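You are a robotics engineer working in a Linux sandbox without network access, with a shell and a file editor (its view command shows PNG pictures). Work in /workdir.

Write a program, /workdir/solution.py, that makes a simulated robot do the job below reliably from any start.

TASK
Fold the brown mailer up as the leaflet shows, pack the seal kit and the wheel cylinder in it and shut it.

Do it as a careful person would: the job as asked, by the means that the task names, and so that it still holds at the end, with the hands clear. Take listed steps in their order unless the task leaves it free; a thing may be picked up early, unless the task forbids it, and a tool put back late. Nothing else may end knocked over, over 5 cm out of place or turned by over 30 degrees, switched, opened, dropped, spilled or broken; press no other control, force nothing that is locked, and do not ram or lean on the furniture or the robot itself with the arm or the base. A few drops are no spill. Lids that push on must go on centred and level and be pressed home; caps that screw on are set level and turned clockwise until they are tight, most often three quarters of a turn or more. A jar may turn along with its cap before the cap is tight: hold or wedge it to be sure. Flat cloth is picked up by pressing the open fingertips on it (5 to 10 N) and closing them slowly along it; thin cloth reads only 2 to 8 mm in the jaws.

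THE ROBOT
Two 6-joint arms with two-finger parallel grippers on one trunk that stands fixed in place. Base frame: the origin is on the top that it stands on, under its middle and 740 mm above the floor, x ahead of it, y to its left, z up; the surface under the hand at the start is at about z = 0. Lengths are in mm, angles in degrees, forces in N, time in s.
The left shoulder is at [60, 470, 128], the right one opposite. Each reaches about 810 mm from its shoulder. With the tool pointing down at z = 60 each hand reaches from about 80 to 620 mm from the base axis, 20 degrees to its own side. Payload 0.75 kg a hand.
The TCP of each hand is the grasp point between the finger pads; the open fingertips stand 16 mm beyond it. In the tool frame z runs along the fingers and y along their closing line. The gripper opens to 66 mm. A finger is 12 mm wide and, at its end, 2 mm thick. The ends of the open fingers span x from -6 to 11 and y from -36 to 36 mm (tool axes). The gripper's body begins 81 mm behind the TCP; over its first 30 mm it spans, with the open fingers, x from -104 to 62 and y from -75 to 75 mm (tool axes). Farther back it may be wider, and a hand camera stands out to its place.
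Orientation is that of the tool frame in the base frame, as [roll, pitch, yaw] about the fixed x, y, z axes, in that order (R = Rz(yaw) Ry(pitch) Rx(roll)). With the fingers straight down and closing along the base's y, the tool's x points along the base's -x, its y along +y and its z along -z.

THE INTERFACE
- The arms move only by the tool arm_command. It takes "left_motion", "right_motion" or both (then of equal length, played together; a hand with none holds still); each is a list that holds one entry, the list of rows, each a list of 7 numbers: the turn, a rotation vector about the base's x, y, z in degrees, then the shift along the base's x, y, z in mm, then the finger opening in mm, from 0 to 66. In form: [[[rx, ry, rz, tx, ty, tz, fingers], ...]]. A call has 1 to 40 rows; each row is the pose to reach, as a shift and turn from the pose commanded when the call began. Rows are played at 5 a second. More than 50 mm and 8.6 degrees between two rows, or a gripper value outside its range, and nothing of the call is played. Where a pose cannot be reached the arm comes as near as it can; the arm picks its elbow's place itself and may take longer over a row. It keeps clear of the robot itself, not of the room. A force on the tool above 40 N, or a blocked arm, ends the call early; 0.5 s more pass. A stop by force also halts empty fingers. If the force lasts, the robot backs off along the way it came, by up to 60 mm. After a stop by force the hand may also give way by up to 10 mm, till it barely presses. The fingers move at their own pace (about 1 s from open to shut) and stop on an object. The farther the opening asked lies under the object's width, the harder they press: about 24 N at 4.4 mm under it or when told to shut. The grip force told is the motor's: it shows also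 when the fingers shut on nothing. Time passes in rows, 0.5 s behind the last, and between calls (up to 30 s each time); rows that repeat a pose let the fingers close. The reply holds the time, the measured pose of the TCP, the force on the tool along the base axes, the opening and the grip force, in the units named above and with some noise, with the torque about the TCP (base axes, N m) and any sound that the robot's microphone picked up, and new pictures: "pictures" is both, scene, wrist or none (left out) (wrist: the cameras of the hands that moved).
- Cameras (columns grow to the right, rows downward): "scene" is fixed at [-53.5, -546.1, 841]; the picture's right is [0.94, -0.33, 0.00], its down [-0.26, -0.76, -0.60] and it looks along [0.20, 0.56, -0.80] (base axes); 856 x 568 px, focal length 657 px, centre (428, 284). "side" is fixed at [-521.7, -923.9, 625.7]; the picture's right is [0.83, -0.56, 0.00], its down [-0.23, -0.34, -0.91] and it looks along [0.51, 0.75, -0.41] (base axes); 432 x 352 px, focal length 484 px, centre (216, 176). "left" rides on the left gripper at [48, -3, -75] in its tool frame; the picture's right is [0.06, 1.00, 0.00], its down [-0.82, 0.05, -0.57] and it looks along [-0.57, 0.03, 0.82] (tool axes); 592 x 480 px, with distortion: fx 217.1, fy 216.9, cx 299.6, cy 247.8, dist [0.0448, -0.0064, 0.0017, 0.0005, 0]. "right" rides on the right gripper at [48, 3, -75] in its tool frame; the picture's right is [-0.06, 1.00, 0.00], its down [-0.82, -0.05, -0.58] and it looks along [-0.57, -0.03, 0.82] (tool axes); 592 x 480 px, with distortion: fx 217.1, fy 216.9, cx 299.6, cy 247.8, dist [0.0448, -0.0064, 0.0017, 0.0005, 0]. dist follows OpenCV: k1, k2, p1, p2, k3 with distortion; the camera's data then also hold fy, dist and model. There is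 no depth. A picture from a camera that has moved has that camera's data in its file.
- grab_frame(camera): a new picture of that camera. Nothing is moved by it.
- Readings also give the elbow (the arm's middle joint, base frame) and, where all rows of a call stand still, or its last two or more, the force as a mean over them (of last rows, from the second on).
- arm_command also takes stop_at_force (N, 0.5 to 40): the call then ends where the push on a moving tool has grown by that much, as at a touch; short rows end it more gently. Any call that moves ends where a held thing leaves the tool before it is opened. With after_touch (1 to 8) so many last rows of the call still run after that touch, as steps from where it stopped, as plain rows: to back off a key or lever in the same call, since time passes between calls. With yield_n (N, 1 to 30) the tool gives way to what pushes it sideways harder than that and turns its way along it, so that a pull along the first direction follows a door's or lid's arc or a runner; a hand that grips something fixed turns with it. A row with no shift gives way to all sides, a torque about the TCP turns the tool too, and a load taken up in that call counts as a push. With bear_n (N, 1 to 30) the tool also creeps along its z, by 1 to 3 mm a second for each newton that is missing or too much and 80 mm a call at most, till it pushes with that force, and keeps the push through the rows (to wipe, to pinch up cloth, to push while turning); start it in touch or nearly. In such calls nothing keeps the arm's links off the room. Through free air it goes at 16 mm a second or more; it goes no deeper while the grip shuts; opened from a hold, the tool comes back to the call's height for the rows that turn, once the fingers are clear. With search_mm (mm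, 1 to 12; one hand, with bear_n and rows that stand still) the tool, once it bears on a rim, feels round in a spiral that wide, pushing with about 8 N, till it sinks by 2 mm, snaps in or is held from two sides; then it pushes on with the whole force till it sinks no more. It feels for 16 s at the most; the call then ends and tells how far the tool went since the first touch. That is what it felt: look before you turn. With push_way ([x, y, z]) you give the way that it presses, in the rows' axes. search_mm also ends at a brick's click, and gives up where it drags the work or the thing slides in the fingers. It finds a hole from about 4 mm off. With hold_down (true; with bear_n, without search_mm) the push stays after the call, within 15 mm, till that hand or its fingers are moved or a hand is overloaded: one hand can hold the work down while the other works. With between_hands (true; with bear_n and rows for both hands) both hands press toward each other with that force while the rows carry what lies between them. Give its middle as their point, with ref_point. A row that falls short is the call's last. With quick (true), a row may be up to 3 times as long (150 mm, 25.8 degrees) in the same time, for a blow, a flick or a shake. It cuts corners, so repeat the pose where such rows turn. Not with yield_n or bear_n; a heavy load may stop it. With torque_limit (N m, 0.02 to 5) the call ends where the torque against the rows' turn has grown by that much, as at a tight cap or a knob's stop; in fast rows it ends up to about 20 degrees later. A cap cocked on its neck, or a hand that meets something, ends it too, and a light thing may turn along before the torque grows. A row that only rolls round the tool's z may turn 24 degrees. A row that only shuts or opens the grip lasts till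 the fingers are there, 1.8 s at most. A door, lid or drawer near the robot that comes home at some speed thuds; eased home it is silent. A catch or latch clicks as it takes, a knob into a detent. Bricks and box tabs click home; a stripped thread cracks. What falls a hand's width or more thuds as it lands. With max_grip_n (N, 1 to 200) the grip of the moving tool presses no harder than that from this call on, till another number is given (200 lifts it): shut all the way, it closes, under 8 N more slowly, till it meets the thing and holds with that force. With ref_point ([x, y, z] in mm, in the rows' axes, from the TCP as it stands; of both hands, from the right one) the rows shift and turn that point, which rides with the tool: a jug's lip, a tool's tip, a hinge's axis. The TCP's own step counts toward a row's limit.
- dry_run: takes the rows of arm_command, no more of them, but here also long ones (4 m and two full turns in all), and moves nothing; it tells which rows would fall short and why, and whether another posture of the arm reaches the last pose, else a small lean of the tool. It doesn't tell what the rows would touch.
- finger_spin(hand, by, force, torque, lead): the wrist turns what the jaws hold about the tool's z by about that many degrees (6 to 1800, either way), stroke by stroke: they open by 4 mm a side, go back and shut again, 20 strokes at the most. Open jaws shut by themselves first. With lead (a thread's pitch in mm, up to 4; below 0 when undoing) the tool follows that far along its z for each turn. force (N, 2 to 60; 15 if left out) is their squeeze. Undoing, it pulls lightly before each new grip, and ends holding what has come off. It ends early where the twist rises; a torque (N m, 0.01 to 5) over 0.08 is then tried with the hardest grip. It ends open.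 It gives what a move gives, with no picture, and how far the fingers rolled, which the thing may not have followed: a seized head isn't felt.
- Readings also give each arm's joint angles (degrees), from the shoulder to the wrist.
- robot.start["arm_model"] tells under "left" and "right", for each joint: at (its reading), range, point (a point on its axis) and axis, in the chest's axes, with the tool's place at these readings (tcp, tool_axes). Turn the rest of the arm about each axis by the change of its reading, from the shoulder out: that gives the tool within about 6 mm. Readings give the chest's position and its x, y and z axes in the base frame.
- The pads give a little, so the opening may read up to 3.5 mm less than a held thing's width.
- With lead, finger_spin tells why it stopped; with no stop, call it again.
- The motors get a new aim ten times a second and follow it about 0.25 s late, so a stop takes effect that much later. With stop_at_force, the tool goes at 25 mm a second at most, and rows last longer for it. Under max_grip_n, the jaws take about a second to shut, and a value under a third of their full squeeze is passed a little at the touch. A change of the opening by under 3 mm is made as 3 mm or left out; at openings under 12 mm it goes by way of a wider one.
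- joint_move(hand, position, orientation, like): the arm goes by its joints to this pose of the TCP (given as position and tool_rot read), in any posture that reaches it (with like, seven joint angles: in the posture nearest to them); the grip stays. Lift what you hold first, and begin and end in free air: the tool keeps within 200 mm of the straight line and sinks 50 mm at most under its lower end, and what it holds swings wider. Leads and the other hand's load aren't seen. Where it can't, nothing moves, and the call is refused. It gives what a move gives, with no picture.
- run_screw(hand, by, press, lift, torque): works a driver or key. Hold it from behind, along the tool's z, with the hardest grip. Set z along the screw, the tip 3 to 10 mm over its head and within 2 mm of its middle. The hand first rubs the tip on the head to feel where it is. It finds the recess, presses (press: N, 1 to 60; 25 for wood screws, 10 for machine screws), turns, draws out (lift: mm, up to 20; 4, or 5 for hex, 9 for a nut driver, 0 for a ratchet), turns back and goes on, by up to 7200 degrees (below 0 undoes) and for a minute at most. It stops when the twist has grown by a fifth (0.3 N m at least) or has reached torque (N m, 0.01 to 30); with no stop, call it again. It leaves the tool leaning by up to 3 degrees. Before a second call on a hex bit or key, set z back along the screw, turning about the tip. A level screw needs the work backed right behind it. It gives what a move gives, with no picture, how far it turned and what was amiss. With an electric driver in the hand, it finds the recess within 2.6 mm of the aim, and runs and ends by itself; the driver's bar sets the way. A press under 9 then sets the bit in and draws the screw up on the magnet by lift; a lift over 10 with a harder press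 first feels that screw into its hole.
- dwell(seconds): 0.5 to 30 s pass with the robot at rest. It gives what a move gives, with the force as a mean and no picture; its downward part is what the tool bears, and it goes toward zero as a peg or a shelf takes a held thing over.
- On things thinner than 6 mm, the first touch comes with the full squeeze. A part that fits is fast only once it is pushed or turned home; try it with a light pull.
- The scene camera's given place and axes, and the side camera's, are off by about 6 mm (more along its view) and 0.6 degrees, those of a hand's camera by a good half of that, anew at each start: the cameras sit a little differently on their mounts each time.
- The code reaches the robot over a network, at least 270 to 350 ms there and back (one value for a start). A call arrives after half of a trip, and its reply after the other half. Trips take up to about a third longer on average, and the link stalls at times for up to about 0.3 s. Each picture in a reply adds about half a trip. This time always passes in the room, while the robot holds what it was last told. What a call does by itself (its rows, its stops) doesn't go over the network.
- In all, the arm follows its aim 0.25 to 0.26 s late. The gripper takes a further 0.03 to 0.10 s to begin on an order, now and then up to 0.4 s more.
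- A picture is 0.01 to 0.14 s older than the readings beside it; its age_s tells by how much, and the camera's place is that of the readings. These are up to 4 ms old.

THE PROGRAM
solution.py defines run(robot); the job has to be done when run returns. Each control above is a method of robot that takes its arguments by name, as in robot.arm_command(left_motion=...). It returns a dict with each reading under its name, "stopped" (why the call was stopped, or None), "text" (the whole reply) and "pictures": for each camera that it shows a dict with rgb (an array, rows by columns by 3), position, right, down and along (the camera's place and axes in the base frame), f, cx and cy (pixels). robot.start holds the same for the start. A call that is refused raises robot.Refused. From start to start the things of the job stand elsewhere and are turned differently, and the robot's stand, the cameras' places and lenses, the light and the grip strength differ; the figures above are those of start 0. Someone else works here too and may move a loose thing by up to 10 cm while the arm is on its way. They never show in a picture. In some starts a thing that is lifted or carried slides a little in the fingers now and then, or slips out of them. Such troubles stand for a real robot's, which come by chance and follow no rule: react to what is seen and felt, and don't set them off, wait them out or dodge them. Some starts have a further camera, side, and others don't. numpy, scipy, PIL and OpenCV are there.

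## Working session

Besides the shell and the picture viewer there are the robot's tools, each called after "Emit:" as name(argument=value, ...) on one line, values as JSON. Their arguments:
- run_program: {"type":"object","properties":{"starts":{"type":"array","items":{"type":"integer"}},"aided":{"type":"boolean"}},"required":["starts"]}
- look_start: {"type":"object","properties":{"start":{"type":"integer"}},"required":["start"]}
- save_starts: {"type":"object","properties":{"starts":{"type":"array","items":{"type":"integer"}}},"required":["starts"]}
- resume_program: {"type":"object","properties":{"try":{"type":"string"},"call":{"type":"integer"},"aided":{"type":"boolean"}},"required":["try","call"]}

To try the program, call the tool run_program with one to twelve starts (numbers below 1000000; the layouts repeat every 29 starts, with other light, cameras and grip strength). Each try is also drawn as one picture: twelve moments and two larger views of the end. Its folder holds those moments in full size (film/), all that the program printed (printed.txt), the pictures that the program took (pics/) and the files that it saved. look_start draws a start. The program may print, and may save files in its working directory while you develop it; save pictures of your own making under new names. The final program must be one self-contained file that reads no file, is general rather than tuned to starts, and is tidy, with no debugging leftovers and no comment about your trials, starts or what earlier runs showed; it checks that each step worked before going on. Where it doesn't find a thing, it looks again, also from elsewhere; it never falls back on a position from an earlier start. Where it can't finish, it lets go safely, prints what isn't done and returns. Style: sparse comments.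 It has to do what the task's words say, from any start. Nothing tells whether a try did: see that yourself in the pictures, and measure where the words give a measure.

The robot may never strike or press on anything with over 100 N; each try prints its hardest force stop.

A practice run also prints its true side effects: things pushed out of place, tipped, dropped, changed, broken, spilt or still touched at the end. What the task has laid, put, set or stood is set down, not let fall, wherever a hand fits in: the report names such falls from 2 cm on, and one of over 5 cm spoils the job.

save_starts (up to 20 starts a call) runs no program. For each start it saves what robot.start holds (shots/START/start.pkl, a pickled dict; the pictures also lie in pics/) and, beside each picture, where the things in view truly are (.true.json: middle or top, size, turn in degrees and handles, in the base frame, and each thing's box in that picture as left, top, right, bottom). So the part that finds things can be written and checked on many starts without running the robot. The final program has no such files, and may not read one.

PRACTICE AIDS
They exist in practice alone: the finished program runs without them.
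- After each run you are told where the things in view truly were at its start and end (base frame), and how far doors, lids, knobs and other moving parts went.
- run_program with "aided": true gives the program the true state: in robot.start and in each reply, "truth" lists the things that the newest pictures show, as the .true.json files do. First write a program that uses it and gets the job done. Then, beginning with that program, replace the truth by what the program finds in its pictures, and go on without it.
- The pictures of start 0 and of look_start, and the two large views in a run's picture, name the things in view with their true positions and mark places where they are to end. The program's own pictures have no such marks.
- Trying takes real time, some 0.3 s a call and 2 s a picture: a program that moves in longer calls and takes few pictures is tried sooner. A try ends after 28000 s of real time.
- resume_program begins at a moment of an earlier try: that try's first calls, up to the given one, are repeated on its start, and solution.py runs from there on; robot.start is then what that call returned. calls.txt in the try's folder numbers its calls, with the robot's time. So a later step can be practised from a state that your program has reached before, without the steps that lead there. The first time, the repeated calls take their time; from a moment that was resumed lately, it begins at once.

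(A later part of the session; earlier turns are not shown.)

Emit:
run_program(starts=[302,303,304,305,306,307,308,309,310,311,312,313], aided=false)

```text
start 302: the program ran to its end; ended at 1339 s after 859 calls; force stops 0; side effects: none; picture: runs/097_start302/film.png
truly, at the start (base frame, mm): brown mailer middle [88.0, 191.0, 2.0], turned -74.0 degrees; seal kit middle [49.0, -219.0, 20.0], turned 38.0 degrees; brown mailer inside top [92.0, 192.0, 3.0], turned -74.0 degrees; wheel cylinder middle [108.0, -294.0, 25.0], turned 38.0 degrees; brown mailer tuck flap middle [323.0, 261.0, 2.0], turned to -0.0 degrees (shut 90.0, open 0.0); box leaflet middle [543.0, 96.0, 133.0], turned -101.0 degrees; brown mailer right lid wing middle [276.0, 142.0, 2.0], turned to 0.0 degrees (shut 90.0, open 0.0); brown mailer lid middle [247.0, 238.0, 2.0], turned to -0.0 degrees (shut 90.0, open 0.0); brown mailer left lid wing middle [218.0, 335.0, 2.0], turned to 0.0 degrees (shut 90.0, open 0.0); brown mailer right back ear middle [197.0, 112.0, 2.0], turned to 0.0 degrees (shut 90.0, open 0.0); brown mailer back wall middle [168.0, 215.0, 2.0], turned to -0.0 degrees (shut 90.0, open 0.0); brown mailer right inner wall middle [142.0, 7.0, 2.0], turned to -0.0 degrees (shut 90.0, open 0.0); brown mailer right wall top middle [132.0, 41.0, 2.0], turned to -0.0 degrees (shut 90.0, open 0.0); brown mailer left back ear middle [136.0, 318.0, 2.0], turned to 0.0 degrees (shut 90.0, open 0.0); brown mailer right outer wall middle [122.0, 75.0, 2.0], turned to -0.0 degrees (shut 90.0, open 0.0); blue shorts middle [346.0, -374.0, 33.0], its own corners (two of the hem, then the upper outer ends) [[337.0, -426.0, 1.0], [454.0, -421.0, 1.0], [468.0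, -313.0, 3.0], [319.0, -286.0, 3.0]], the middle of its top edge [424.0, -357.0, 1.0], 18% lying open
truly, at the end (base frame, mm): brown mailer middle [273.0, 53.0, 2.0], turned -90.0 degrees; seal kit middle [275.0, 32.0, 11.0], turned 180.0 degrees; brown mailer inside top [277.0, 53.0, 3.0], turned -90.0 degrees; wheel cylinder middle [277.0, 97.0, 16.0], turned -177.0 degrees; brown mailer left wall top middle [274.0, 138.0, 67.0], turned to 90.2 degrees (shut 90.0, open 0.0); brown mailer lid middle [274.0, 53.0, 64.0], turned to 91.5 degrees (shut 90.0, open 0.0); brown mailer left lid wing middle [276.0, 129.0, 40.0], turned to 93.8 degrees (shut 90.0, open 0.0); brown mailer left front ear middle [245.0, 138.0, 33.0], turned to 89.4 degrees (shut 90.0, open 0.0); brown mailer left inner wall middle [274.0, 134.0, 35.0], turned to 89.1 degrees (shut 90.0, open 0.0); brown mailer left outer wall middle [274.0, 142.0, 34.0], turned to 89.6 degrees (shut 90.0, open 0.0); brown mailer front wall middle [221.0, 53.0, 34.0], turned to 89.2 degrees (shut 90.0, open 0.0); brown mailer tuck flap middle [224.0, 53.0, 33.0], turned to 88.1 degrees (shut 90.0, open 0.0); brown mailer right wall top middle [273.0, -32.0, 67.0], turned to 90.8 degrees (shut 90.0, open 0.0); brown mailer left back ear middle [302.0, 138.0, 32.0], turned to 89.5 degrees (shut 90.0, open 0.0); blue shorts middle [346.0, -374.0, 33.0], its own corners (two of the hem, then the upper outer ends) [[337.0, -426.0, 1.0], [454.0, -421.0, 1.0], [468.0, -313.0, 3.0], [319.0, -286.0, 3.0]], the middle of its top edge [424.0, -357.0, 1.0], 18% lying open; brown mailer back wall middle [324.0, 53.0, 34.0], turned to 91.2 degrees (shut 90.0, open 0.0)
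truly, parts that move: brown mailer tuck flap turns from 90 (shut) to 0 (open) degrees: -0 at the start, -0 to 131 on the way, 88.1 at the end; brown mailer right lid wing turns from 90 (shut) to 0 (open) degrees: 0 at the start, -11.7 to 172 on the way, 93.9 at the end; brown mailer lid turns from 90 (shut) to 0 (open) degrees: -0 at the start, -30.7 to 91.5 on the way, 91.5 at the end; brown mailer left lid wing turns from 90 (shut) to 0 (open) degrees: 0 at the start, -1.4 to 172 on the way, 93.8 at the end; brown mailer right back ear turns from 90 (shut) to 0 (open) degrees: 0 at the start, -76.5 to 163.9 on the way, 89.4 at the end; brown mailer back wall turns from 90 (shut) to 0 (open) degrees: -0 at the start, -0.4 to 162.8 on the way, 91.2 at the end; brown mailer right inner wall turns from 90 (shut) to 0 (open) degrees: -0 at the start, -0 to 110.3 on the way, 88.4 at the end; brown mailer right wall top turns from 90 (shut) to 0 (open) degrees: -0 at the start, -0.2 to 98.2 on the way, 90.8 at the end

start 303: the program ran to its end; ended at 1237 s after 802 calls; force stops 0; side effects: none; picture: runs/097_start303/film.png
truly, at the start (base frame, mm): brown mailer middle [111.0, 133.0, 2.0], turned -98.0 degrees; seal kit middle [91.0, -275.0, 20.0], turned 166.0 degrees; brown mailer inside top [115.0, 132.0, 3.0], turned -98.0 degrees; wheel cylinder middle [114.0, -182.0, 25.0], turned 166.0 degrees; brown mailer tuck flap middle [354.0, 100.0, 2.0], turned to -0.0 degrees (shut 90.0, open 0.0); brown mailer lid middle [276.0, 111.0, 2.0], turned to -0.0 degrees (shut 90.0, open 0.0); brown mailer left lid wing middle [289.0, 211.0, 2.0], turned to 0.0 degrees (shut 90.0, open 0.0); brown mailer right lid wing middle [262.0,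 11.0, 2.0], turned to 0.0 degrees (shut 90.0, open 0.0); box leaflet middle [548.0, 136.0, 133.0], turned -91.0 degrees; brown mailer back wall middle [194.0, 121.0, 2.0], turned to -0.0 degrees (shut 90.0, open 0.0); brown mailer left back ear middle [207.0, 228.0, 2.0], turned to 0.0 degrees (shut 90.0, open 0.0); brown mailer right back ear middle [178.0, 15.0, 2.0], turned to 0.0 degrees (shut 90.0, open 0.0); brown mailer left outer wall middle [127.0, 253.0, 2.0], turned to -0.0 degrees (shut 90.0, open 0.0); brown mailer right outer wall middle [95.0, 13.0, 2.0], turned to -0.0 degrees (shut 90.0, open 0.0); blue shorts middle [346.0, -374.0, 33.0], its own corners (two of the hem, then the upper outer ends) [[337.0, -426.0, 1.0], [454.0, -421.0, 1.0], [468.0, -313.0, 3.0], [319.0, -286.0, 3.0]], the middle of its top edge [424.0, -357.0, 1.0], 18% lying open; brown mailer left wall top middle [131.0, 288.0, 2.0], turned to -0.0 degrees (shut 90.0, open 0.0)
truly, at the end (base frame, mm): brown mailer middle [270.0, 60.0, 2.0], turned -94.0 degrees; seal kit middle [271.0, 37.0, 11.0], turned 177.0 degrees; brown mailer inside top [274.0, 60.0, 3.0], turned -94.0 degrees; wheel cylinder middle [280.0, 100.0, 16.0], turned 176.0 degrees; brown mailer left wall top middle [277.0, 145.0, 66.0], turned to 92.0 degrees (shut 90.0, open 0.0); brown mailer lid middle [271.0, 60.0, 64.0], turned to 91.5 degrees (shut 90.0, open 0.0); goods board middle [102.0, -232.0, 6.0], turned 166.0 degrees; brown mailer left lid wing middle [278.0, 135.0, 40.0], turned to 94.2 degrees (shut 90.0, open 0.0); brown mailer left front ear middle [247.0, 147.0, 33.0], turned to 89.5 degrees (shut 90.0, open 0.0); brown mailer left inner wall middle [276.0, 141.0, 35.0], turned to 87.3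 degrees (shut 90.0, open 0.0); brown mailer left outer wall middle [277.0, 149.0, 34.0], turned to 89.6 degrees (shut 90.0, open 0.0); brown mailer front wall middle [219.0, 64.0, 34.0], turned to 89.2 degrees (shut 90.0, open 0.0); brown mailer right wall top middle [264.0, -25.0, 66.0], turned to 91.1 degrees (shut 90.0, open 0.0); brown mailer tuck flap middle [222.0, 64.0, 33.0], turned to 88.1 degrees (shut 90.0, open 0.0); brown mailer left back ear middle [305.0, 143.0, 32.0], turned to 89.5 degrees (shut 90.0, open 0.0); brown mailer right outer wall middle [264.0, -28.0, 34.0], turned to 89.6 degrees (shut 90.0, open 0.0)
truly, parts that move: brown mailer tuck flap turns from 90 (shut) to 0 (open) degrees: -0 at the start, -0 to 132.4 on the way, 88.1 at the end; brown mailer lid turns from 90 (shut) to 0 (open) degrees: -0 at the start, -31.5 to 91.5 on the way, 91.5 at the end; brown mailer left lid wing turns from 90 (shut) to 0 (open) degrees: 0 at the start, -1 to 172 on the way, 94.2 at the end; brown mailer right lid wing turns from 90 (shut) to 0 (open) degrees: 0 at the start, -11.4 to 172 on the way, 94.3 at the end; brown mailer back wall turns from 90 (shut) to 0 (open) degrees: -0 at the start, -0.2 to 163 on the way, 91.2 at the end; brown mailer left back ear turns from 90 (shut) to 0 (open) degrees: 0 at the start, -76.7 to 166.4 on the way, 89.5 at the end; brown mailer right back ear turns from 90 (shut) to 0 (open) degrees: 0 at the start, -76.7 to 165 on the way, 89.4 at the end; brown mailer left outer wall turns from 90 (shut) to 0 (open) degrees: -0 at the start, -0.1 to 90.4 on the way, 89.6 at the end

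start 304: the program ran to its end; ended at 1328 s after 830 calls; force stops 0; side effects: none; picture: runs/097_start304/film.png
truly, at the start (base frame, mm): brown mailer middle [87.0, 186.0, 2.0], turned -98.0 degrees; seal kit middle [151.0, -272.0, 20.0], turned -100.0 degrees; brown mailer inside top [91.0, 186.0, 3.0], turned -98.0 degrees; wheel cylinder middle [56.0, -255.0, 25.0], turned -100.0 degrees; box leaflet middle [535.0, 238.0, 133.0], turned -77.0 degrees; brown mailer tuck flap middle [329.0, 150.0, 2.0], turned to -0.0 degrees (shut 90.0, open 0.0); brown mailer lid middle [251.0, 162.0, 2.0], turned to -0.0 degrees (shut 90.0, open 0.0); brown mailer left lid wing middle [266.0, 262.0, 2.0], turned to 0.0 degrees (shut 90.0, open 0.0); brown mailer right lid wing middle [236.0, 62.0, 2.0], turned to 0.0 degrees (shut 90.0, open 0.0); brown mailer back wall middle [170.0, 174.0, 2.0], turned to -0.0 degrees (shut 90.0, open 0.0); brown mailer left back ear middle [184.0, 281.0, 2.0], turned to 0.0 degrees (shut 90.0, open 0.0); brown mailer right back ear middle [153.0, 68.0, 2.0], turned to 0.0 degrees (shut 90.0, open 0.0); goods board middle [106.0, -264.0, 6.0], turned -100.0 degrees; brown mailer right inner wall middle [59.0, -3.0, 2.0], turned to -0.0 degrees (shut 90.0, open 0.0); blue shorts middle [345.0, -374.0, 33.0], its own corners (two of the hem, then the upper outer ends) [[337.0, -426.0, 1.0], [454.0, -421.0, 1.0], [468.0, -313.0, 3.0], [319.0, -286.0, 3.0]], the middle of its top edge [424.0, -358.0, 1.0], 18% lying open; brown mailer right wall top middle [64.0, 31.0, 2.0], turned to -0.0 degrees (shut 90.0, open 0.0)
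truly, at the end (base frame, mm): brown mailer middle [274.0, 60.0, 2.0], turned -91.0 degrees; seal kit middle [277.0, 37.0, 11.0], turned -1.0 degrees; brown mailer inside top [278.0, 60.0, 3.0], turned -91.0 degrees; wheel cylinder middle [280.0, 90.0, 16.0], turned 1.0 degrees; brown mailer left wall top middle [275.0, 146.0, 67.0], turned to 90.3 degrees (shut 90.0, open 0.0); brown mailer lid middle [274.0, 60.0, 64.0], turned to 91.5 degrees (shut 90.0, open 0.0); goods board middle [106.0, -264.0, 6.0], turned -100.0 degrees; brown mailer left lid wing middle [277.0, 136.0, 41.0], turned to 94.4 degrees (shut 90.0, open 0.0); brown mailer left front ear middle [246.0, 146.0, 33.0], turned to 89.5 degrees (shut 90.0, open 0.0); brown mailer left inner wall middle [275.0, 142.0, 35.0], turned to 89.0 degrees (shut 90.0, open 0.0); brown mailer left outer wall middle [275.0, 149.0, 34.0], turned to 89.6 degrees (shut 90.0, open 0.0); brown mailer front wall middle [222.0, 61.0, 34.0], turned to 89.2 degrees (shut 90.0, open 0.0); brown mailer tuck flap middle [225.0, 61.0, 33.0], turned to 88.1 degrees (shut 90.0, open 0.0); brown mailer right wall top middle [273.0, -25.0, 66.0], turned to 91.5 degrees (shut 90.0, open 0.0); brown mailer left back ear middle [303.0, 145.0, 32.0], turned to 89.5 degrees (shut 90.0, open 0.0); brown mailer back wall middle [325.0, 60.0, 34.0], turned to 91.2 degrees (shut 90.0, open 0.0)
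truly, parts that move: brown mailer tuck flap turns from 90 (shut) to 0 (open) degrees: -0 at the start, -0 to 132 on the way, 88.1 at the end; brown mailer lid turns from 90 (shut) to 0 (open) degrees: -0 at the start, -29.8 to 91.5 on the way, 91.5 at the end; brown mailer left lid wing turns from 90 (shut) to 0 (open) degrees: 0 at the start, -0.8 to 172 on the way, 94.4 at the end; brown mailer right lid wing turns from 90 (shut) to 0 (open) degrees: 0 at the start, -11.8 to 172 on the way, 94.3 at the end; brown mailer back wall turns from 90 (shut) to 0 (open) degrees: -0 at the start, -0.1 to 163.2 on the way, 91.2 at the end; brown mailer left back ear turns from 90 (shut) to 0 (open) degrees: 0 at the start, -77.9 to 163.5 on the way, 89.5 at the end; brown mailer right back ear turns from 90 (shut) to 0 (open) degrees: 0 at the start, -77.9 to 161.8 on the way, 89.4 at the end; brown mailer right inner wall turns from 90 (shut) to 0 (open) degrees: -0 at the start, -0 to 110 on the way, 87.7 at the end

start 305: the program ran to its end; ended at 1374 s after 850 calls; force stops 1, the hardest at 40 N; side effects: none; picture: runs/097_start305/film.png
truly, at the start (base frame, mm): brown mailer middle [154.0, 151.0, 2.0], turned -108.0 degrees; seal kit middle [196.0, -218.0, 20.0], turned -103.0 degrees; brown mailer inside top [157.0, 150.0, 3.0], turned -108.0 degrees; wheel cylinder middle [102.0, -196.0, 25.0], turned -103.0 degrees; brown mailer left lid wing middle [342.0, 197.0, 2.0], turned to 0.0 degrees (shut 90.0, open 0.0); brown mailer lid middle [312.0, 101.0, 2.0], turned to -0.0 degrees (shut 90.0, open 0.0); brown mailer left back ear middle [265.0, 229.0, 2.0], turned to 0.0 degrees (shut 90.0, open 0.0); brown mailer back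 wall middle [234.0, 126.0, 2.0], turned to -0.0 degrees (shut 90.0, open 0.0); brown mailer tuck flap middle [387.0, 77.0, 2.0], turned to -0.0 degrees (shut 90.0, open 0.0); brown mailer right lid wing middle [282.0, 5.0, 2.0], turned to 0.0 degrees (shut 90.0, open 0.0); box leaflet middle [552.0, 104.0, 133.0], turned -102.0 degrees; brown mailer left outer wall middle [190.0, 267.0, 2.0], turned to -0.0 degrees (shut 90.0, open 0.0); brown mailer left wall top middle [201.0, 301.0, 2.0], turned to -0.0 degrees (shut 90.0, open 0.0); goods board middle [152.0, -208.0, 6.0], turned -103.0 degrees; brown mailer right back ear middle [200.0, 24.0, 2.0], turned to 0.0 degrees (shut 90.0, open 0.0); blue shorts middle [345.0, -374.0, 33.0], its own corners (two of the hem, then the upper outer ends) [[337.0, -426.0, 1.0], [454.0, -421.0, 1.0], [468.0, -313.0, 3.0], [319.0, -286.0, 3.0]], the middle of its top edge [424.0, -358.0, 1.0], 18% lying open
truly, at the end (base frame, mm): brown mailer middle [287.0, 50.0, 2.0], turned -93.0 degrees; seal kit middle [288.0, 26.0, 11.0], turned -3.0 degrees; brown mailer inside top [291.0, 50.0, 3.0], turned -93.0 degrees; wheel cylinder middle [292.0, 79.0, 16.0], turned -4.0 degrees; goods board middle [152.0, -208.0, 6.0], turned -103.0 degrees; brown mailer left wall top middle [291.0, 135.0, 66.0], turned to 91.1 degrees (shut 90.0, open 0.0); brown mailer lid middle [287.0, 50.0, 64.0], turned to 91.5 degrees (shut 90.0, open 0.0); brown mailer left lid wing middle [293.0, 125.0, 41.0], turned to 94.5 degrees (shut 90.0, open 0.0); brown mailer left front ear middle [262.0, 137.0, 33.0], turned to 89.5 degrees (shut 90.0, open 0.0); brown mailer right wall top middle [282.0, -35.0, 67.0], turned to 90.5 degrees (shut 90.0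, open 0.0); brown mailer left inner wall middle [291.0, 131.0, 35.0], turned to 88.2 degrees (shut 90.0, open 0.0); brown mailer left outer wall middle [292.0, 139.0, 34.0], turned to 89.6 degrees (shut 90.0, open 0.0); brown mailer front wall middle [235.0, 53.0, 34.0], turned to 89.2 degrees (shut 90.0, open 0.0); brown mailer tuck flap middle [238.0, 53.0, 33.0], turned to 88.1 degrees (shut 90.0, open 0.0); blue shorts middle [345.0, -374.0, 33.0], its own corners (two of the hem, then the upper outer ends) [[337.0, -426.0, 1.0], [454.0, -421.0, 1.0], [468.0, -313.0, 3.0], [319.0, -286.0, 3.0]], the middle of its top edge [424.0, -358.0, 1.0], 18% lying open; brown mailer left back ear middle [320.0, 134.0, 32.0], turned to 89.5 degrees (shut 90.0, open 0.0)
truly, parts that move: brown mailer left lid wing turns from 90 (shut) to 0 (open) degrees: 0 at the start, -0.9 to 172 on the way, 94.5 at the end; brown mailer lid turns from 90 (shut) to 0 (open) degrees: -0 at the start, -31.3 to 91.5 on the way, 91.5 at the end; brown mailer left back ear turns from 90 (shut) to 0 (open) degrees: 0 at the start, -77.4 to 167.1 on the way, 89.5 at the end; brown mailer back wall turns from 90 (shut) to 0 (open) degrees: -0 at the start, -0.1 to 163.1 on the way, 91.2 at the end; brown mailer tuck flap turns from 90 (shut) to 0 (open) degrees: -0 at the start, -0 to 130.2 on the way, 88.1 at the end; brown mailer right lid wing turns from 90 (shut) to 0 (open) degrees: 0 at the start, -12.7 to 172 on the way, 94.3 at the end; brown mailer left outer wall turns from 90 (shut) to 0 (open) degrees: -0 at the start, -0.1 to 90.4 on the way, 89.6 at the end; brown mailer left wall top turns from 90 (shut) to 0 (open) degrees: -0 at the start, -0.2 to 99.5 on the way, 91.1 at the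 end

start 306: the program ran to its end; ended at 1364 s after 854 calls; force stops 1, the hardest at 40 N; side effects: none; picture: runs/097_start306/film.png
truly, at the start (base frame, mm): brown mailer middle [91.0, 209.0, 2.0], turned -119.0 degrees; seal kit middle [25.0, -247.0, 20.0], turned 81.0 degrees; brown mailer inside top [94.0, 208.0, 3.0], turned -119.0 degrees; wheel cylinder middle [119.0, -262.0, 25.0], turned 81.0 degrees; brown mailer tuck flap middle [305.0, 90.0, 2.0], turned to -0.0 degrees (shut 90.0, open 0.0); box leaflet middle [556.0, 160.0, 133.0], turned -108.0 degrees; brown mailer right lid wing middle [187.0, 40.0, 2.0], turned to 0.0 degrees (shut 90.0, open 0.0); brown mailer lid middle [236.0, 128.0, 2.0], turned to -0.0 degrees (shut 90.0, open 0.0); brown mailer left lid wing middle [285.0, 216.0, 2.0], turned to 0.0 degrees (shut 90.0, open 0.0); brown mailer right back ear middle [110.0, 75.0, 2.0], turned to 0.0 degrees (shut 90.0, open 0.0); brown mailer left back ear middle [215.0, 263.0, 2.0], turned to 0.0 degrees (shut 90.0, open 0.0); brown mailer back wall middle [164.0, 168.0, 2.0], turned to -0.0 degrees (shut 90.0, open 0.0); brown mailer left inner wall middle [184.0, 377.0, 2.0], turned to -0.0 degrees (shut 90.0, open 0.0); brown mailer left wall top middle [167.0, 346.0, 2.0], turned to -0.0 degrees (shut 90.0, open 0.0); brown mailer left outer wall middle [150.0, 315.0, 2.0], turned to -0.0 degrees (shut 90.0, open 0.0); brown mailer right outer wall middle [32.0, 104.0, 2.0], turned to -0.0 degrees (shut 90.0, open 0.0)
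truly, at the end (base frame, mm): brown mailer middle [272.0, 59.0, 2.0], turned -91.0 degrees; seal kit middle [275.0, 34.0, 11.0], turned -179.0 degrees; brown mailer inside top [276.0, 59.0, 3.0], turned -91.0 degrees; wheel cylinder middle [278.0, 99.0, 16.0], turned -178.0 degrees; brown mailer left wall top middle [273.0, 144.0, 66.0], turned to 92.3 degrees (shut 90.0, open 0.0); brown mailer lid middle [272.0, 59.0, 64.0], turned to 91.5 degrees (shut 90.0, open 0.0); brown mailer left lid wing middle [275.0, 134.0, 41.0], turned to 94.3 degrees (shut 90.0, open 0.0); brown mailer left front ear middle [244.0, 144.0, 33.0], turned to 89.4 degrees (shut 90.0, open 0.0); brown mailer left inner wall middle [273.0, 140.0, 35.0], turned to 87.1 degrees (shut 90.0, open 0.0); brown mailer left outer wall middle [273.0, 147.0, 34.0], turned to 89.6 degrees (shut 90.0, open 0.0); brown mailer front wall middle [220.0, 59.0, 34.0], turned to 89.2 degrees (shut 90.0, open 0.0); brown mailer tuck flap middle [223.0, 59.0, 33.0], turned to 88.1 degrees (shut 90.0, open 0.0); brown mailer right wall top middle [271.0, -27.0, 67.0], turned to 90.9 degrees (shut 90.0, open 0.0); blue shorts middle [346.0, -374.0, 33.0], its own corners (two of the hem, then the upper outer ends) [[337.0, -426.0, 1.0], [454.0, -421.0, 1.0], [468.0, -313.0, 3.0], [319.0, -286.0, 3.0]], the middle of its top edge [424.0, -357.0, 1.0], 18% lying open; brown mailer right outer wall middle [271.0, -30.0, 34.0], turned to 89.6 degrees (shut 90.0, open 0.0); brown mailer back wall middle [323.0, 58.0, 34.0], turned to 91.2 degrees (shut 90.0, open 0.0)
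truly, parts that move: brown mailer tuck flap turns from 90 (shut) to 0 (open) degrees: -0 at the start, -0 to 132.4 on the way, 88.1 at the end; brown mailer right lid wing turns from 90 (shut) to 0 (open) degrees: 0 at the start, -12.5 to 172 on the way, 94.2 at the end; brown mailer lid turns from 90 (shut) to 0 (open) degrees: -0 at the start, -32 to 91.5 on the way, 91.5 at the end; brown mailer left lid wing turns from 90 (shut) to 0 (open) degrees: 0 at the start, -0.7 to 172 on the way, 94.3 at the end; brown mailer right back ear turns from 90 (shut) to 0 (open) degrees: 0 at the start, -77 to 163 on the way, 89.4 at the end; brown mailer left back ear turns from 90 (shut) to 0 (open) degrees: 0 at the start, -77 to 164.1 on the way, 89.4 at the end; brown mailer back wall turns from 90 (shut) to 0 (open) degrees: -0 at the start, -0.2 to 163 on the way, 91.2 at the end; brown mailer left inner wall turns from 90 (shut) to 0 (open) degrees: -0 at the start, -0.4 to 109.5 on the way, 87.1 at the end

start 307: the program ran to its end; ended at 1280 s after 836 calls; force stops 1, the hardest at 40 N; side effects: none; picture: runs/097_start307/film.png
truly, at the start (base frame, mm): brown mailer middle [148.0, 127.0, 2.0], turned -95.0 degrees; seal kit middle [137.0, -206.0, 20.0], turned -97.0 degrees; brown mailer inside top [152.0, 127.0, 3.0], turned -95.0 degrees; wheel cylinder middle [42.0, -194.0, 25.0], turned -97.0 degrees; brown mailer tuck flap middle [392.0, 104.0, 2.0], turned to -0.0 degrees (shut 90.0, open 0.0); brown mailer left lid wing middle [323.0, 212.0, 2.0], turned to 0.0 degrees (shut 90.0, open 0.0); brown mailer lid middle [314.0, 112.0, 2.0], turned to -0.0 degrees (shut 90.0, open 0.0); box leaflet middle [578.0, 113.0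, 133.0], turned -86.0 degrees; brown mailer back wall middle [232.0, 119.0, 2.0], turned to -0.0 degrees (shut 90.0, open 0.0); brown mailer left back ear middle [241.0, 227.0, 2.0], turned to 0.0 degrees (shut 90.0, open 0.0); brown mailer right lid wing middle [304.0, 11.0, 2.0], turned to 0.0 degrees (shut 90.0, open 0.0); blue shorts middle [345.0, -374.0, 33.0], its own corners (two of the hem, then the upper outer ends) [[337.0, -426.0, 1.0], [454.0, -421.0, 1.0], [468.0, -313.0, 3.0], [319.0, -286.0, 3.0]], the middle of its top edge [424.0, -358.0, 1.0], 18% lying open; brown mailer right back ear middle [220.0, 12.0, 2.0], turned to 0.0 degrees (shut 90.0, open 0.0); brown mailer left outer wall middle [160.0, 248.0, 2.0], turned to -0.0 degrees (shut 90.0, open 0.0); brown mailer left wall top middle [163.0, 283.0, 2.0], turned to -0.0 degrees (shut 90.0, open 0.0); brown mailer left inner wall middle [167.0, 318.0, 2.0], turned to -0.0 degrees (shut 90.0, open 0.0)
truly, at the end (base frame, mm): brown mailer middle [266.0, 62.0, 2.0], turned -90.0 degrees; seal kit middle [267.0, 39.0, 11.0], turned 0.0 degrees; brown mailer inside top [270.0, 62.0, 3.0], turned -90.0 degrees; wheel cylinder middle [270.0, 93.0, 16.0], turned -1.0 degrees; brown mailer left wall top middle [266.0, 147.0, 67.0], turned to 90.2 degrees (shut 90.0, open 0.0); brown mailer lid middle [266.0, 62.0, 64.0], turned to 91.3 degrees (shut 90.0, open 0.0); brown mailer left lid wing middle [268.0, 137.0, 41.0], turned to 94.0 degrees (shut 90.0, open 0.0); brown mailer left front ear middle [237.0, 147.0, 33.0], turned to 89.5 degrees (shut 90.0, open 0.0); goods board middle [92.0, -201.0, 6.0], turned -97.0 degrees; brown mailer left inner wall middle [266.0, 143.0, 35.0], turned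 to 89.1 degrees (shut 90.0, open 0.0); brown mailer left outer wall middle [266.0, 151.0, 34.0], turned to 89.6 degrees (shut 90.0, open 0.0); brown mailer right wall top middle [265.0, -23.0, 66.0], turned to 91.7 degrees (shut 90.0, open 0.0); brown mailer front wall middle [214.0, 62.0, 34.0], turned to 89.2 degrees (shut 90.0, open 0.0); brown mailer tuck flap middle [217.0, 62.0, 33.0], turned to 88.3 degrees (shut 90.0, open 0.0); brown mailer left back ear middle [294.0, 147.0, 32.0], turned to 89.5 degrees (shut 90.0, open 0.0); brown mailer right outer wall middle [265.0, -26.0, 34.0], turned to 89.6 degrees (shut 90.0, open 0.0)
truly, parts that move: brown mailer tuck flap turns from 90 (shut) to 0 (open) degrees: -0 at the start, -0 to 129.9 on the way, 88.3 at the end; brown mailer left lid wing turns from 90 (shut) to 0 (open) degrees: 0 at the start, -1.1 to 172 on the way, 94 at the end; brown mailer lid turns from 90 (shut) to 0 (open) degrees: -0 at the start, -30.9 to 91.5 on the way, 91.3 at the end; brown mailer back wall turns from 90 (shut) to 0 (open) degrees: -0 at the start, -0.2 to 162.8 on the way, 91.2 at the end; brown mailer left back ear turns from 90 (shut) to 0 (open) degrees: 0 at the start, -75.6 to 161.7 on the way, 89.5 at the end; brown mailer right lid wing turns from 90 (shut) to 0 (open) degrees: 0 at the start, -11 to 172 on the way, 93.8 at the end; brown mailer right back ear turns from 90 (shut) to 0 (open) degrees: 0 at the start, -75.6 to 161.5 on the way, 89.4 at the end; brown mailer left outer wall turns from 90 (shut) to 0 (open) degrees: -0 at the start, -0.1 to 90.4 on the way, 89.6 at the end

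start 308: the program ran to its end; ended at 1351 s after 844 calls; force stops 0; side effects: none; picture: runs/097_start308/film.png
truly, at the start (base frame, mm): brown mailer middle [162.0, 111.0, 2.0], turned -93.0 degrees; seal kit middle [71.0, -216.0, 20.0], turned 14.0 degrees; brown mailer inside top [166.0, 111.0, 3.0], turned -93.0 degrees; wheel cylinder middle [94.0, -310.0, 25.0], turned 14.0 degrees; brown mailer right lid wing middle [323.0, 2.0, 2.0], turned to 0.0 degrees (shut 90.0, open 0.0); brown mailer lid middle [328.0, 103.0, 2.0], turned to -0.0 degrees (shut 90.0, open 0.0); brown mailer tuck flap middle [407.0, 99.0, 2.0], turned to -0.0 degrees (shut 90.0, open 0.0); brown mailer right back ear middle [239.0, 0.0, 2.0], turned to 0.0 degrees (shut 90.0, open 0.0); brown mailer back wall middle [246.0, 107.0, 2.0], turned to -0.0 degrees (shut 90.0, open 0.0); brown mailer left lid wing middle [333.0, 204.0, 2.0], turned to 0.0 degrees (shut 90.0, open 0.0); blue shorts middle [345.0, -374.0, 33.0], its own corners (two of the hem, then the upper outer ends) [[337.0, -426.0, 1.0], [454.0, -421.0, 1.0], [468.0, -313.0, 3.0], [319.0, -286.0, 3.0]], the middle of its top edge [424.0, -358.0, 1.0], 18% lying open; brown mailer right outer wall middle [156.0, -10.0, 2.0], turned to -0.0 degrees (shut 90.0, open 0.0); brown mailer right wall top middle [155.0, -46.0, 2.0], turned to -0.0 degrees (shut 90.0, open 0.0); brown mailer left back ear middle [250.0, 215.0, 2.0], turned to 0.0 degrees (shut 90.0, open 0.0); box leaflet middle [563.0, 217.0, 133.0], turned -87.0 degrees; brown mailer right inner wall middle [153.0, -81.0, 2.0], turned to -0.0 degrees (shut 90.0, open 0.0)
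truly, at the end (base frame, mm): brown mailer middle [276.0, 52.0, 2.0], turned -93.0 degrees; seal kit middle [277.0, 30.0, 11.0], turned 177.0 degrees; brown mailer inside top [280.0, 52.0, 3.0], turned -93.0 degrees; wheel cylinder middle [284.0, 96.0, 16.0], turned 178.0 degrees; brown mailer left wall top middle [281.0, 137.0, 66.0], turned to 91.1 degrees (shut 90.0, open 0.0); brown mailer lid middle [276.0, 52.0, 64.0], turned to 91.5 degrees (shut 90.0, open 0.0); brown mailer left lid wing middle [282.0, 127.0, 40.0], turned to 94.1 degrees (shut 90.0, open 0.0); brown mailer left front ear middle [252.0, 139.0, 33.0], turned to 89.5 degrees (shut 90.0, open 0.0); brown mailer left inner wall middle [281.0, 133.0, 35.0], turned to 88.2 degrees (shut 90.0, open 0.0); brown mailer left outer wall middle [281.0, 141.0, 34.0], turned to 89.6 degrees (shut 90.0, open 0.0); brown mailer front wall middle [224.0, 55.0, 34.0], turned to 89.2 degrees (shut 90.0, open 0.0); brown mailer tuck flap middle [227.0, 55.0, 33.0], turned to 88.1 degrees (shut 90.0, open 0.0); goods board middle [81.0, -260.0, 6.0], turned 14.0 degrees; brown mailer right wall top middle [270.0, -33.0, 67.0], turned to 90.8 degrees (shut 90.0, open 0.0); brown mailer left back ear middle [309.0, 135.0, 32.0], turned to 89.5 degrees (shut 90.0, open 0.0); brown mailer back wall middle [326.0, 49.0, 34.0], turned to 91.2 degrees (shut 90.0, open 0.0)
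truly, parts that move: brown mailer right lid wing turns from 90 (shut) to 0 (open) degrees: 0 at the start, -11.8 to 172 on the way, 93.7 at the end; brown mailer lid turns from 90 (shut) to 0 (open) degrees: -0 at the start, -29.8 to 91.5 on the way, 91.5 at the end; brown mailer tuck flap turns from 90 (shut) to 0 (open) degrees: -0 at the start, -0 to 130.1 on the way, 88.1 at the end; brown mailer right back ear turns from 90 (shut) to 0 (open) degrees: 0 at the start, -76.2 to 161.5 on the way, 89.5 at the end; brown mailer back wall turns from 90 (shut) to 0 (open) degrees: -0 at the start, -0.1 to 162.8 on the way, 91.2 at the end; brown mailer left lid wing turns from 90 (shut) to 0 (open) degrees: 0 at the start, -0.7 to 172 on the way, 94.1 at the end; brown mailer right outer wall turns from 90 (shut) to 0 (open) degrees: -0 at the start, -0.2 to 90.5 on the way, 89.6 at the end; brown mailer right wall top turns from 90 (shut) to 0 (open) degrees: -0 at the start, -0.5 to 98.5 on the way, 90.8 at the end

start 309: the program ran to its end; ended at 1271 s after 793 calls; force stops 0; side effects: none; picture: runs/097_start309/film.png
truly, at the start (base frame, mm): brown mailer middle [83.0, 188.0, 2.0], turned -63.0 degrees; seal kit middle [93.0, -268.0, 20.0], turned -177.0 degrees; brown mailer inside top [86.0, 190.0, 3.0], turned -63.0 degrees; wheel cylinder middle [88.0, -172.0, 25.0], turned -177.0 degrees; brown mailer tuck flap middle [302.0, 297.0, 2.0], turned to -0.0 degrees (shut 90.0, open 0.0); brown mailer right lid wing middle [276.0, 172.0, 2.0], turned to 0.0 degrees (shut 90.0, open 0.0); brown mailer lid middle [232.0, 262.0, 2.0], turned to -0.0 degrees (shut 90.0, open 0.0); box leaflet middle [588.0, 57.0, 133.0],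 turned -87.0 degrees; brown mailer right inner wall middle [168.0, 16.0, 2.0], turned to -0.0 degrees (shut 90.0, open 0.0); brown mailer right back ear middle [205.0, 128.0, 2.0], turned to 0.0 degrees (shut 90.0, open 0.0); brown mailer right wall top middle [153.0, 47.0, 2.0], turned to -0.0 degrees (shut 90.0, open 0.0); brown mailer back wall middle [158.0, 225.0, 2.0], turned to -0.0 degrees (shut 90.0, open 0.0); brown mailer left lid wing middle [186.0, 352.0, 2.0], turned to 0.0 degrees (shut 90.0, open 0.0); brown mailer right outer wall middle [137.0, 79.0, 2.0], turned to -0.0 degrees (shut 90.0, open 0.0); brown mailer left back ear middle [108.0, 321.0, 2.0], turned to 0.0 degrees (shut 90.0, open 0.0); brown mailer right front ear middle [57.0, 55.0, 2.0], turned to -0.0 degrees (shut 90.0, open 0.0)
truly, at the end (base frame, mm): brown mailer middle [276.0, 52.0, 2.0], turned -95.0 degrees; seal kit middle [276.0, 27.0, 11.0], turned -6.0 degrees; brown mailer inside top [280.0, 52.0, 3.0], turned -95.0 degrees; wheel cylinder middle [286.0, 84.0, 16.0], turned -5.0 degrees; brown mailer left wall top middle [284.0, 137.0, 66.0], turned to 91.7 degrees (shut 90.0, open 0.0); brown mailer lid middle [277.0, 52.0, 64.0], turned to 91.4 degrees (shut 90.0, open 0.0); goods board middle [90.0, -223.0, 6.0], turned -177.0 degrees; brown mailer left lid wing middle [285.0, 127.0, 41.0], turned to 94.3 degrees (shut 90.0, open 0.0); brown mailer left front ear middle [255.0, 140.0, 33.0], turned to 89.4 degrees (shut 90.0, open 0.0); brown mailer left inner wall middle [284.0, 133.0, 35.0], turned to 87.7 degrees (shut 90.0, open 0.0); brown mailer right wall top middle [269.0, -33.0, 66.0], turned to 91.9 degrees (shut 90.0, open 0.0); brown mailer left outer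 wall middle [285.0, 140.0, 34.0], turned to 89.6 degrees (shut 90.0, open 0.0); brown mailer front wall middle [225.0, 57.0, 34.0], turned to 89.2 degrees (shut 90.0, open 0.0); brown mailer tuck flap middle [228.0, 57.0, 33.0], turned to 88.3 degrees (shut 90.0, open 0.0); brown mailer left back ear middle [313.0, 134.0, 32.0], turned to 89.5 degrees (shut 90.0, open 0.0); brown mailer right outer wall middle [268.0, -36.0, 34.0], turned to 89.6 degrees (shut 90.0, open 0.0)
truly, parts that move: brown mailer tuck flap turns from 90 (shut) to 0 (open) degrees: -0 at the start, -0 to 136.2 on the way, 88.3 at the end; brown mailer right lid wing turns from 90 (shut) to 0 (open) degrees: 0 at the start, -13.6 to 172 on the way, 94.1 at the end; brown mailer lid turns from 90 (shut) to 0 (open) degrees: -0 at the start, -33.9 to 91.5 on the way, 91.4 at the end; brown mailer right inner wall turns from 90 (shut) to 0 (open) degrees: -0 at the start, -0 to 108.4 on the way, 87.2 at the end; brown mailer right back ear turns from 90 (shut) to 0 (open) degrees: 0 at the start, -77.5 to 164.8 on the way, 89.4 at the end; brown mailer right wall top turns from 90 (shut) to 0 (open) degrees: -0 at the start, -1.2 to 98.3 on the way, 91.9 at the end; brown mailer back wall turns from 90 (shut) to 0 (open) degrees: -0 at the start, -0.1 to 163 on the way, 91.2 at the end; brown mailer left lid wing turns from 90 (shut) to 0 (open) degrees: 0 at the start, -1.1 to 172 on the way, 94.3 at the end

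start 310: the program ran to its end; ended at 1571 s after 950 calls; force stops 0; side effects: none; picture: runs/097_start310/film.png
truly, at the start (base frame, mm): brown mailer middle [141.0, 151.0, 2.0], turned -98.0 degrees; seal kit middle [92.0, -315.0, 20.0], turned 158.0 degrees; brown mailer inside top [145.0, 150.0, 3.0], turned -98.0 degrees; wheel cylinder middle [127.0, -225.0, 25.0], turned 158.0 degrees; brown mailer tuck flap middle [384.0, 118.0, 2.0], turned to -0.0 degrees (shut 90.0, open 0.0); brown mailer lid middle [306.0, 129.0, 2.0], turned to -0.0 degrees (shut 90.0, open 0.0); brown mailer right lid wing middle [292.0, 29.0, 2.0], turned to 0.0 degrees (shut 90.0, open 0.0); brown mailer back wall middle [224.0, 139.0, 2.0], turned to -0.0 degrees (shut 90.0, open 0.0); brown mailer right back ear middle [209.0, 33.0, 2.0], turned to 0.0 degrees (shut 90.0, open 0.0); brown mailer left lid wing middle [319.0, 229.0, 2.0], turned to 0.0 degrees (shut 90.0, open 0.0); box leaflet middle [582.0, 63.0, 133.0], turned -82.0 degrees; blue shorts middle [346.0, -424.0, 33.0], its own corners (two of the hem, then the upper outer ends) [[337.0, -476.0, 1.0], [455.0, -471.0, 1.0], [469.0, -363.0, 3.0], [319.0, -336.0, 3.0]], the middle of its top edge [424.0, -407.0, 1.0], 18% lying open; brown mailer left back ear middle [237.0, 246.0, 2.0], turned to 0.0 degrees (shut 90.0, open 0.0); brown mailer right outer wall middle [125.0, 31.0, 2.0], turned to -0.0 degrees (shut 90.0, open 0.0); brown mailer right wall top middle [120.0, -5.0, 2.0], turned to -0.0 degrees (shut 90.0, open 0.0); brown mailer right inner wall middle [116.0, -40.0, 2.0], turned to -0.0 degrees (shut 90.0, open 0.0)
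truly, at the end (base frame, mm): brown mailer middle [277.0, 59.0, 2.0], turned -92.0 degrees; brown mailer inside top [281.0, 59.0, 3.0], turned -92.0 degrees; wheel cylinder middle [281.0, 101.0, 16.0], turned 177.0 degrees; brown mailer left wall top middle [280.0, 145.0, 66.0], turned to 91.6 degrees (shut 90.0, open 0.0); brown mailer lid middle [277.0, 59.0, 64.0], turned to 91.5 degrees (shut 90.0, open 0.0); goods board middle [109.0, -272.0, 6.0], turned 158.0 degrees; brown mailer left lid wing middle [281.0, 135.0, 41.0], turned to 94.5 degrees (shut 90.0, open 0.0); brown mailer left inner wall middle [279.0, 141.0, 35.0], turned to 87.7 degrees (shut 90.0, open 0.0); brown mailer left front ear middle [250.0, 146.0, 33.0], turned to 89.4 degrees (shut 90.0, open 0.0); brown mailer left outer wall middle [280.0, 148.0, 34.0], turned to 89.6 degrees (shut 90.0, open 0.0); brown mailer front wall middle [225.0, 61.0, 34.0], turned to 89.2 degrees (shut 90.0, open 0.0); brown mailer tuck flap middle [228.0, 61.0, 33.0], turned to 88.1 degrees (shut 90.0, open 0.0); brown mailer right wall top middle [274.0, -26.0, 66.0], turned to 92.4 degrees (shut 90.0, open 0.0); brown mailer left back ear middle [308.0, 144.0, 32.0], turned to 89.5 degrees (shut 90.0, open 0.0); brown mailer back wall middle [327.0, 58.0, 34.0], turned to 91.2 degrees (shut 90.0, open 0.0); brown mailer right outer wall middle [274.0, -29.0, 34.0], turned to 89.6 degrees (shut 90.0, open 0.0)
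truly, parts that move: brown mailer tuck flap turns from 90 (shut) to 0 (open) degrees: -0 at the start, -0 to 139.1 on the way, 88.1 at the end; brown mailer lid turns from 90 (shut) to 0 (open) degrees: -0 at the start, -32.1 to 91.5 on the way, 91.5 at the end; brown mailer right lid wing turns from 90 (shut) to 0 (open) degrees: 0 at the start, -10.8 to 172 on the way, 94.2 at the end; brown mailer back wall turns from 90 (shut) to 0 (open) degrees: -0 at the start, -0.1 to 163.3 on the way, 91.2 at the end; brown mailer right back ear turns from 90 (shut) to 0 (open) degrees: 0 at the start, -78.5 to 164.9 on the way, 89.4 at the end; brown mailer left lid wing turns from 90 (shut) to 0 (open) degrees: 0 at the start, -1 to 172 on the way, 94.5 at the end; brown mailer left back ear turns from 90 (shut) to 0 (open) degrees: 0 at the start, -78.5 to 167.5 on the way, 89.5 at the end; brown mailer right outer wall turns from 90 (shut) to 0 (open) degrees: -0 at the start, -0.1 to 90.4 on the way, 89.6 at the end

start 311: the program ran to its end; ended at 1327 s after 829 calls; force stops 0; side effects: none; picture: runs/097_start311/film.png
truly, at the start (base frame, mm): brown mailer middle [164.0, 188.0, 2.0], turned -90.0 degrees; seal kit middle [139.0, -254.0, 20.0], turned 178.0 degrees; brown mailer inside top [168.0, 188.0, 3.0], turned -90.0 degrees; wheel cylinder middle [143.0, -159.0, 25.0], turned 178.0 degrees; brown mailer right lid wing middle [331.0, 88.0, 2.0], turned to 0.0 degrees (shut 90.0, open 0.0); brown mailer right back ear middle [247.0, 81.0, 2.0], turned to 0.0 degrees (shut 90.0, open 0.0); brown mailer right inner wall middle [165.0, -4.0, 2.0], turned to -0.0 degrees (shut 90.0, open 0.0); brown mailer lid middle [331.0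, 188.0, 2.0], turned to -0.0 degrees (shut 90.0, open 0.0); brown mailer back wall middle [248.0, 188.0, 2.0], turned to -0.0 degrees (shut 90.0, open 0.0); brown mailer right wall top middle [164.0, 31.0, 2.0], turned to -0.0 degrees (shut 90.0, open 0.0); brown mailer left lid wing middle [330.0, 289.0, 2.0], turned to 0.0 degrees (shut 90.0, open 0.0); brown mailer tuck flap middle [409.0, 189.0, 2.0], turned to -0.0 degrees (shut 90.0, open 0.0); brown mailer right outer wall middle [164.0, 67.0, 2.0], turned to -0.0 degrees (shut 90.0, open 0.0); brown mailer left back ear middle [247.0, 296.0, 2.0], turned to 0.0 degrees (shut 90.0, open 0.0); box leaflet middle [546.0, 171.0, 133.0], turned -104.0 degrees; goods board middle [141.0, -210.0, 6.0], turned 178.0 degrees
truly, at the end (base frame, mm): brown mailer middle [275.0, 52.0, 2.0], turned -91.0 degrees; seal kit middle [275.0, 28.0, 11.0], turned -1.0 degrees; brown mailer inside top [279.0, 52.0, 3.0], turned -91.0 degrees; wheel cylinder middle [282.0, 79.0, 16.0], turned -1.0 degrees; brown mailer left wall top middle [277.0, 137.0, 67.0], turned to 90.9 degrees (shut 90.0, open 0.0); goods board middle [141.0, -209.0, 6.0], turned 178.0 degrees; brown mailer lid middle [276.0, 52.0, 64.0], turned to 91.5 degrees (shut 90.0, open 0.0); brown mailer left lid wing middle [278.0, 128.0, 40.0], turned to 94.2 degrees (shut 90.0, open 0.0); brown mailer left front ear middle [248.0, 138.0, 33.0], turned to 89.5 degrees (shut 90.0, open 0.0); brown mailer left inner wall middle [277.0, 134.0, 35.0], turned to 88.5 degrees (shut 90.0, open 0.0); brown mailer left outer wall middle [277.0, 141.0, 34.0], turned to 89.6 degrees (shut 90.0, open 0.0); brown mailer front wall middle [223.0, 53.0, 34.0], turned to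 89.2 degrees (shut 90.0, open 0.0); brown mailer tuck flap middle [226.0, 53.0, 33.0], turned to 88.1 degrees (shut 90.0, open 0.0); brown mailer right wall top middle [274.0, -33.0, 67.0], turned to 90.3 degrees (shut 90.0, open 0.0); brown mailer left back ear middle [305.0, 137.0, 32.0], turned to 89.5 degrees (shut 90.0, open 0.0); blue shorts middle [346.0, -374.0, 33.0], its own corners (two of the hem, then the upper outer ends) [[337.0, -426.0, 1.0], [454.0, -421.0, 1.0], [468.0, -313.0, 3.0], [319.0, -286.0, 3.0]], the middle of its top edge [424.0, -357.0, 1.0], 18% lying open
truly, parts that move: brown mailer right lid wing turns from 90 (shut) to 0 (open) degrees: 0 at the start, -12.5 to 172 on the way, 94.2 at the end; brown mailer right back ear turns from 90 (shut) to 0 (open) degrees: 0 at the start, -78 to 162.9 on the way, 89.4 at the end; brown mailer right inner wall turns from 90 (shut) to 0 (open) degrees: -0 at the start, -0 to 109.7 on the way, 89 at the end; brown mailer lid turns from 90 (shut) to 0 (open) degrees: -0 at the start, -30.2 to 91.5 on the way, 91.5 at the end; brown mailer back wall turns from 90 (shut) to 0 (open) degrees: -0 at the start, -0.2 to 163.2 on the way, 91.2 at the end; brown mailer right wall top turns from 90 (shut) to 0 (open) degrees: -0 at the start, -0.4 to 97.9 on the way, 90.3 at the end; brown mailer left lid wing turns from 90 (shut) to 0 (open) degrees: 0 at the start, -0.6 to 172 on the way, 94.2 at the end; brown mailer tuck flap turns from 90 (shut) to 0 (open) degrees: -0 at the start, -0 to 131.6 on the way, 88.1 at the end

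start 312: the program ran to its end; ended at 1299 s after 808 calls; force stops 0; side effects: none; picture: runs/097_start312/film.png
truly, at the start (base frame, mm): brown mailer middle [73.0, 192.0, 2.0], turned -69.0 degrees; seal kit middle [176.0, -163.0, 20.0], turned 109.0 degrees; brown mailer inside top [77.0, 193.0, 3.0], turned -69.0 degrees; wheel cylinder middle [266.0, -131.0, 25.0], turned 109.0 degrees; brown mailer right inner wall middle [142.0, 13.0, 2.0], turned to -0.0 degrees (shut 90.0, open 0.0); brown mailer right lid wing middle [265.0, 158.0, 2.0], turned to 0.0 degrees (shut 90.0, open 0.0); brown mailer right back ear middle [189.0, 121.0, 2.0], turned to 0.0 degrees (shut 90.0, open 0.0); brown mailer right wall top middle [130.0, 46.0, 2.0], turned to -0.0 degrees (shut 90.0, open 0.0); goods board middle [218.0, -148.0, 6.0], turned 109.0 degrees; brown mailer right outer wall middle [117.0, 79.0, 2.0], turned to -0.0 degrees (shut 90.0, open 0.0); box leaflet middle [585.0, 83.0, 133.0], turned -88.0 degrees; brown mailer lid middle [229.0, 252.0, 2.0], turned to -0.0 degrees (shut 90.0, open 0.0); brown mailer back wall middle [152.0, 222.0, 2.0], turned to -0.0 degrees (shut 90.0, open 0.0); brown mailer right front ear middle [35.0, 62.0, 2.0], turned to -0.0 degrees (shut 90.0, open 0.0); brown mailer tuck flap middle [302.0, 280.0, 2.0], turned to -0.0 degrees (shut 90.0, open 0.0); brown mailer left lid wing middle [192.0, 346.0, 2.0], turned to 0.0 degrees (shut 90.0, open 0.0)
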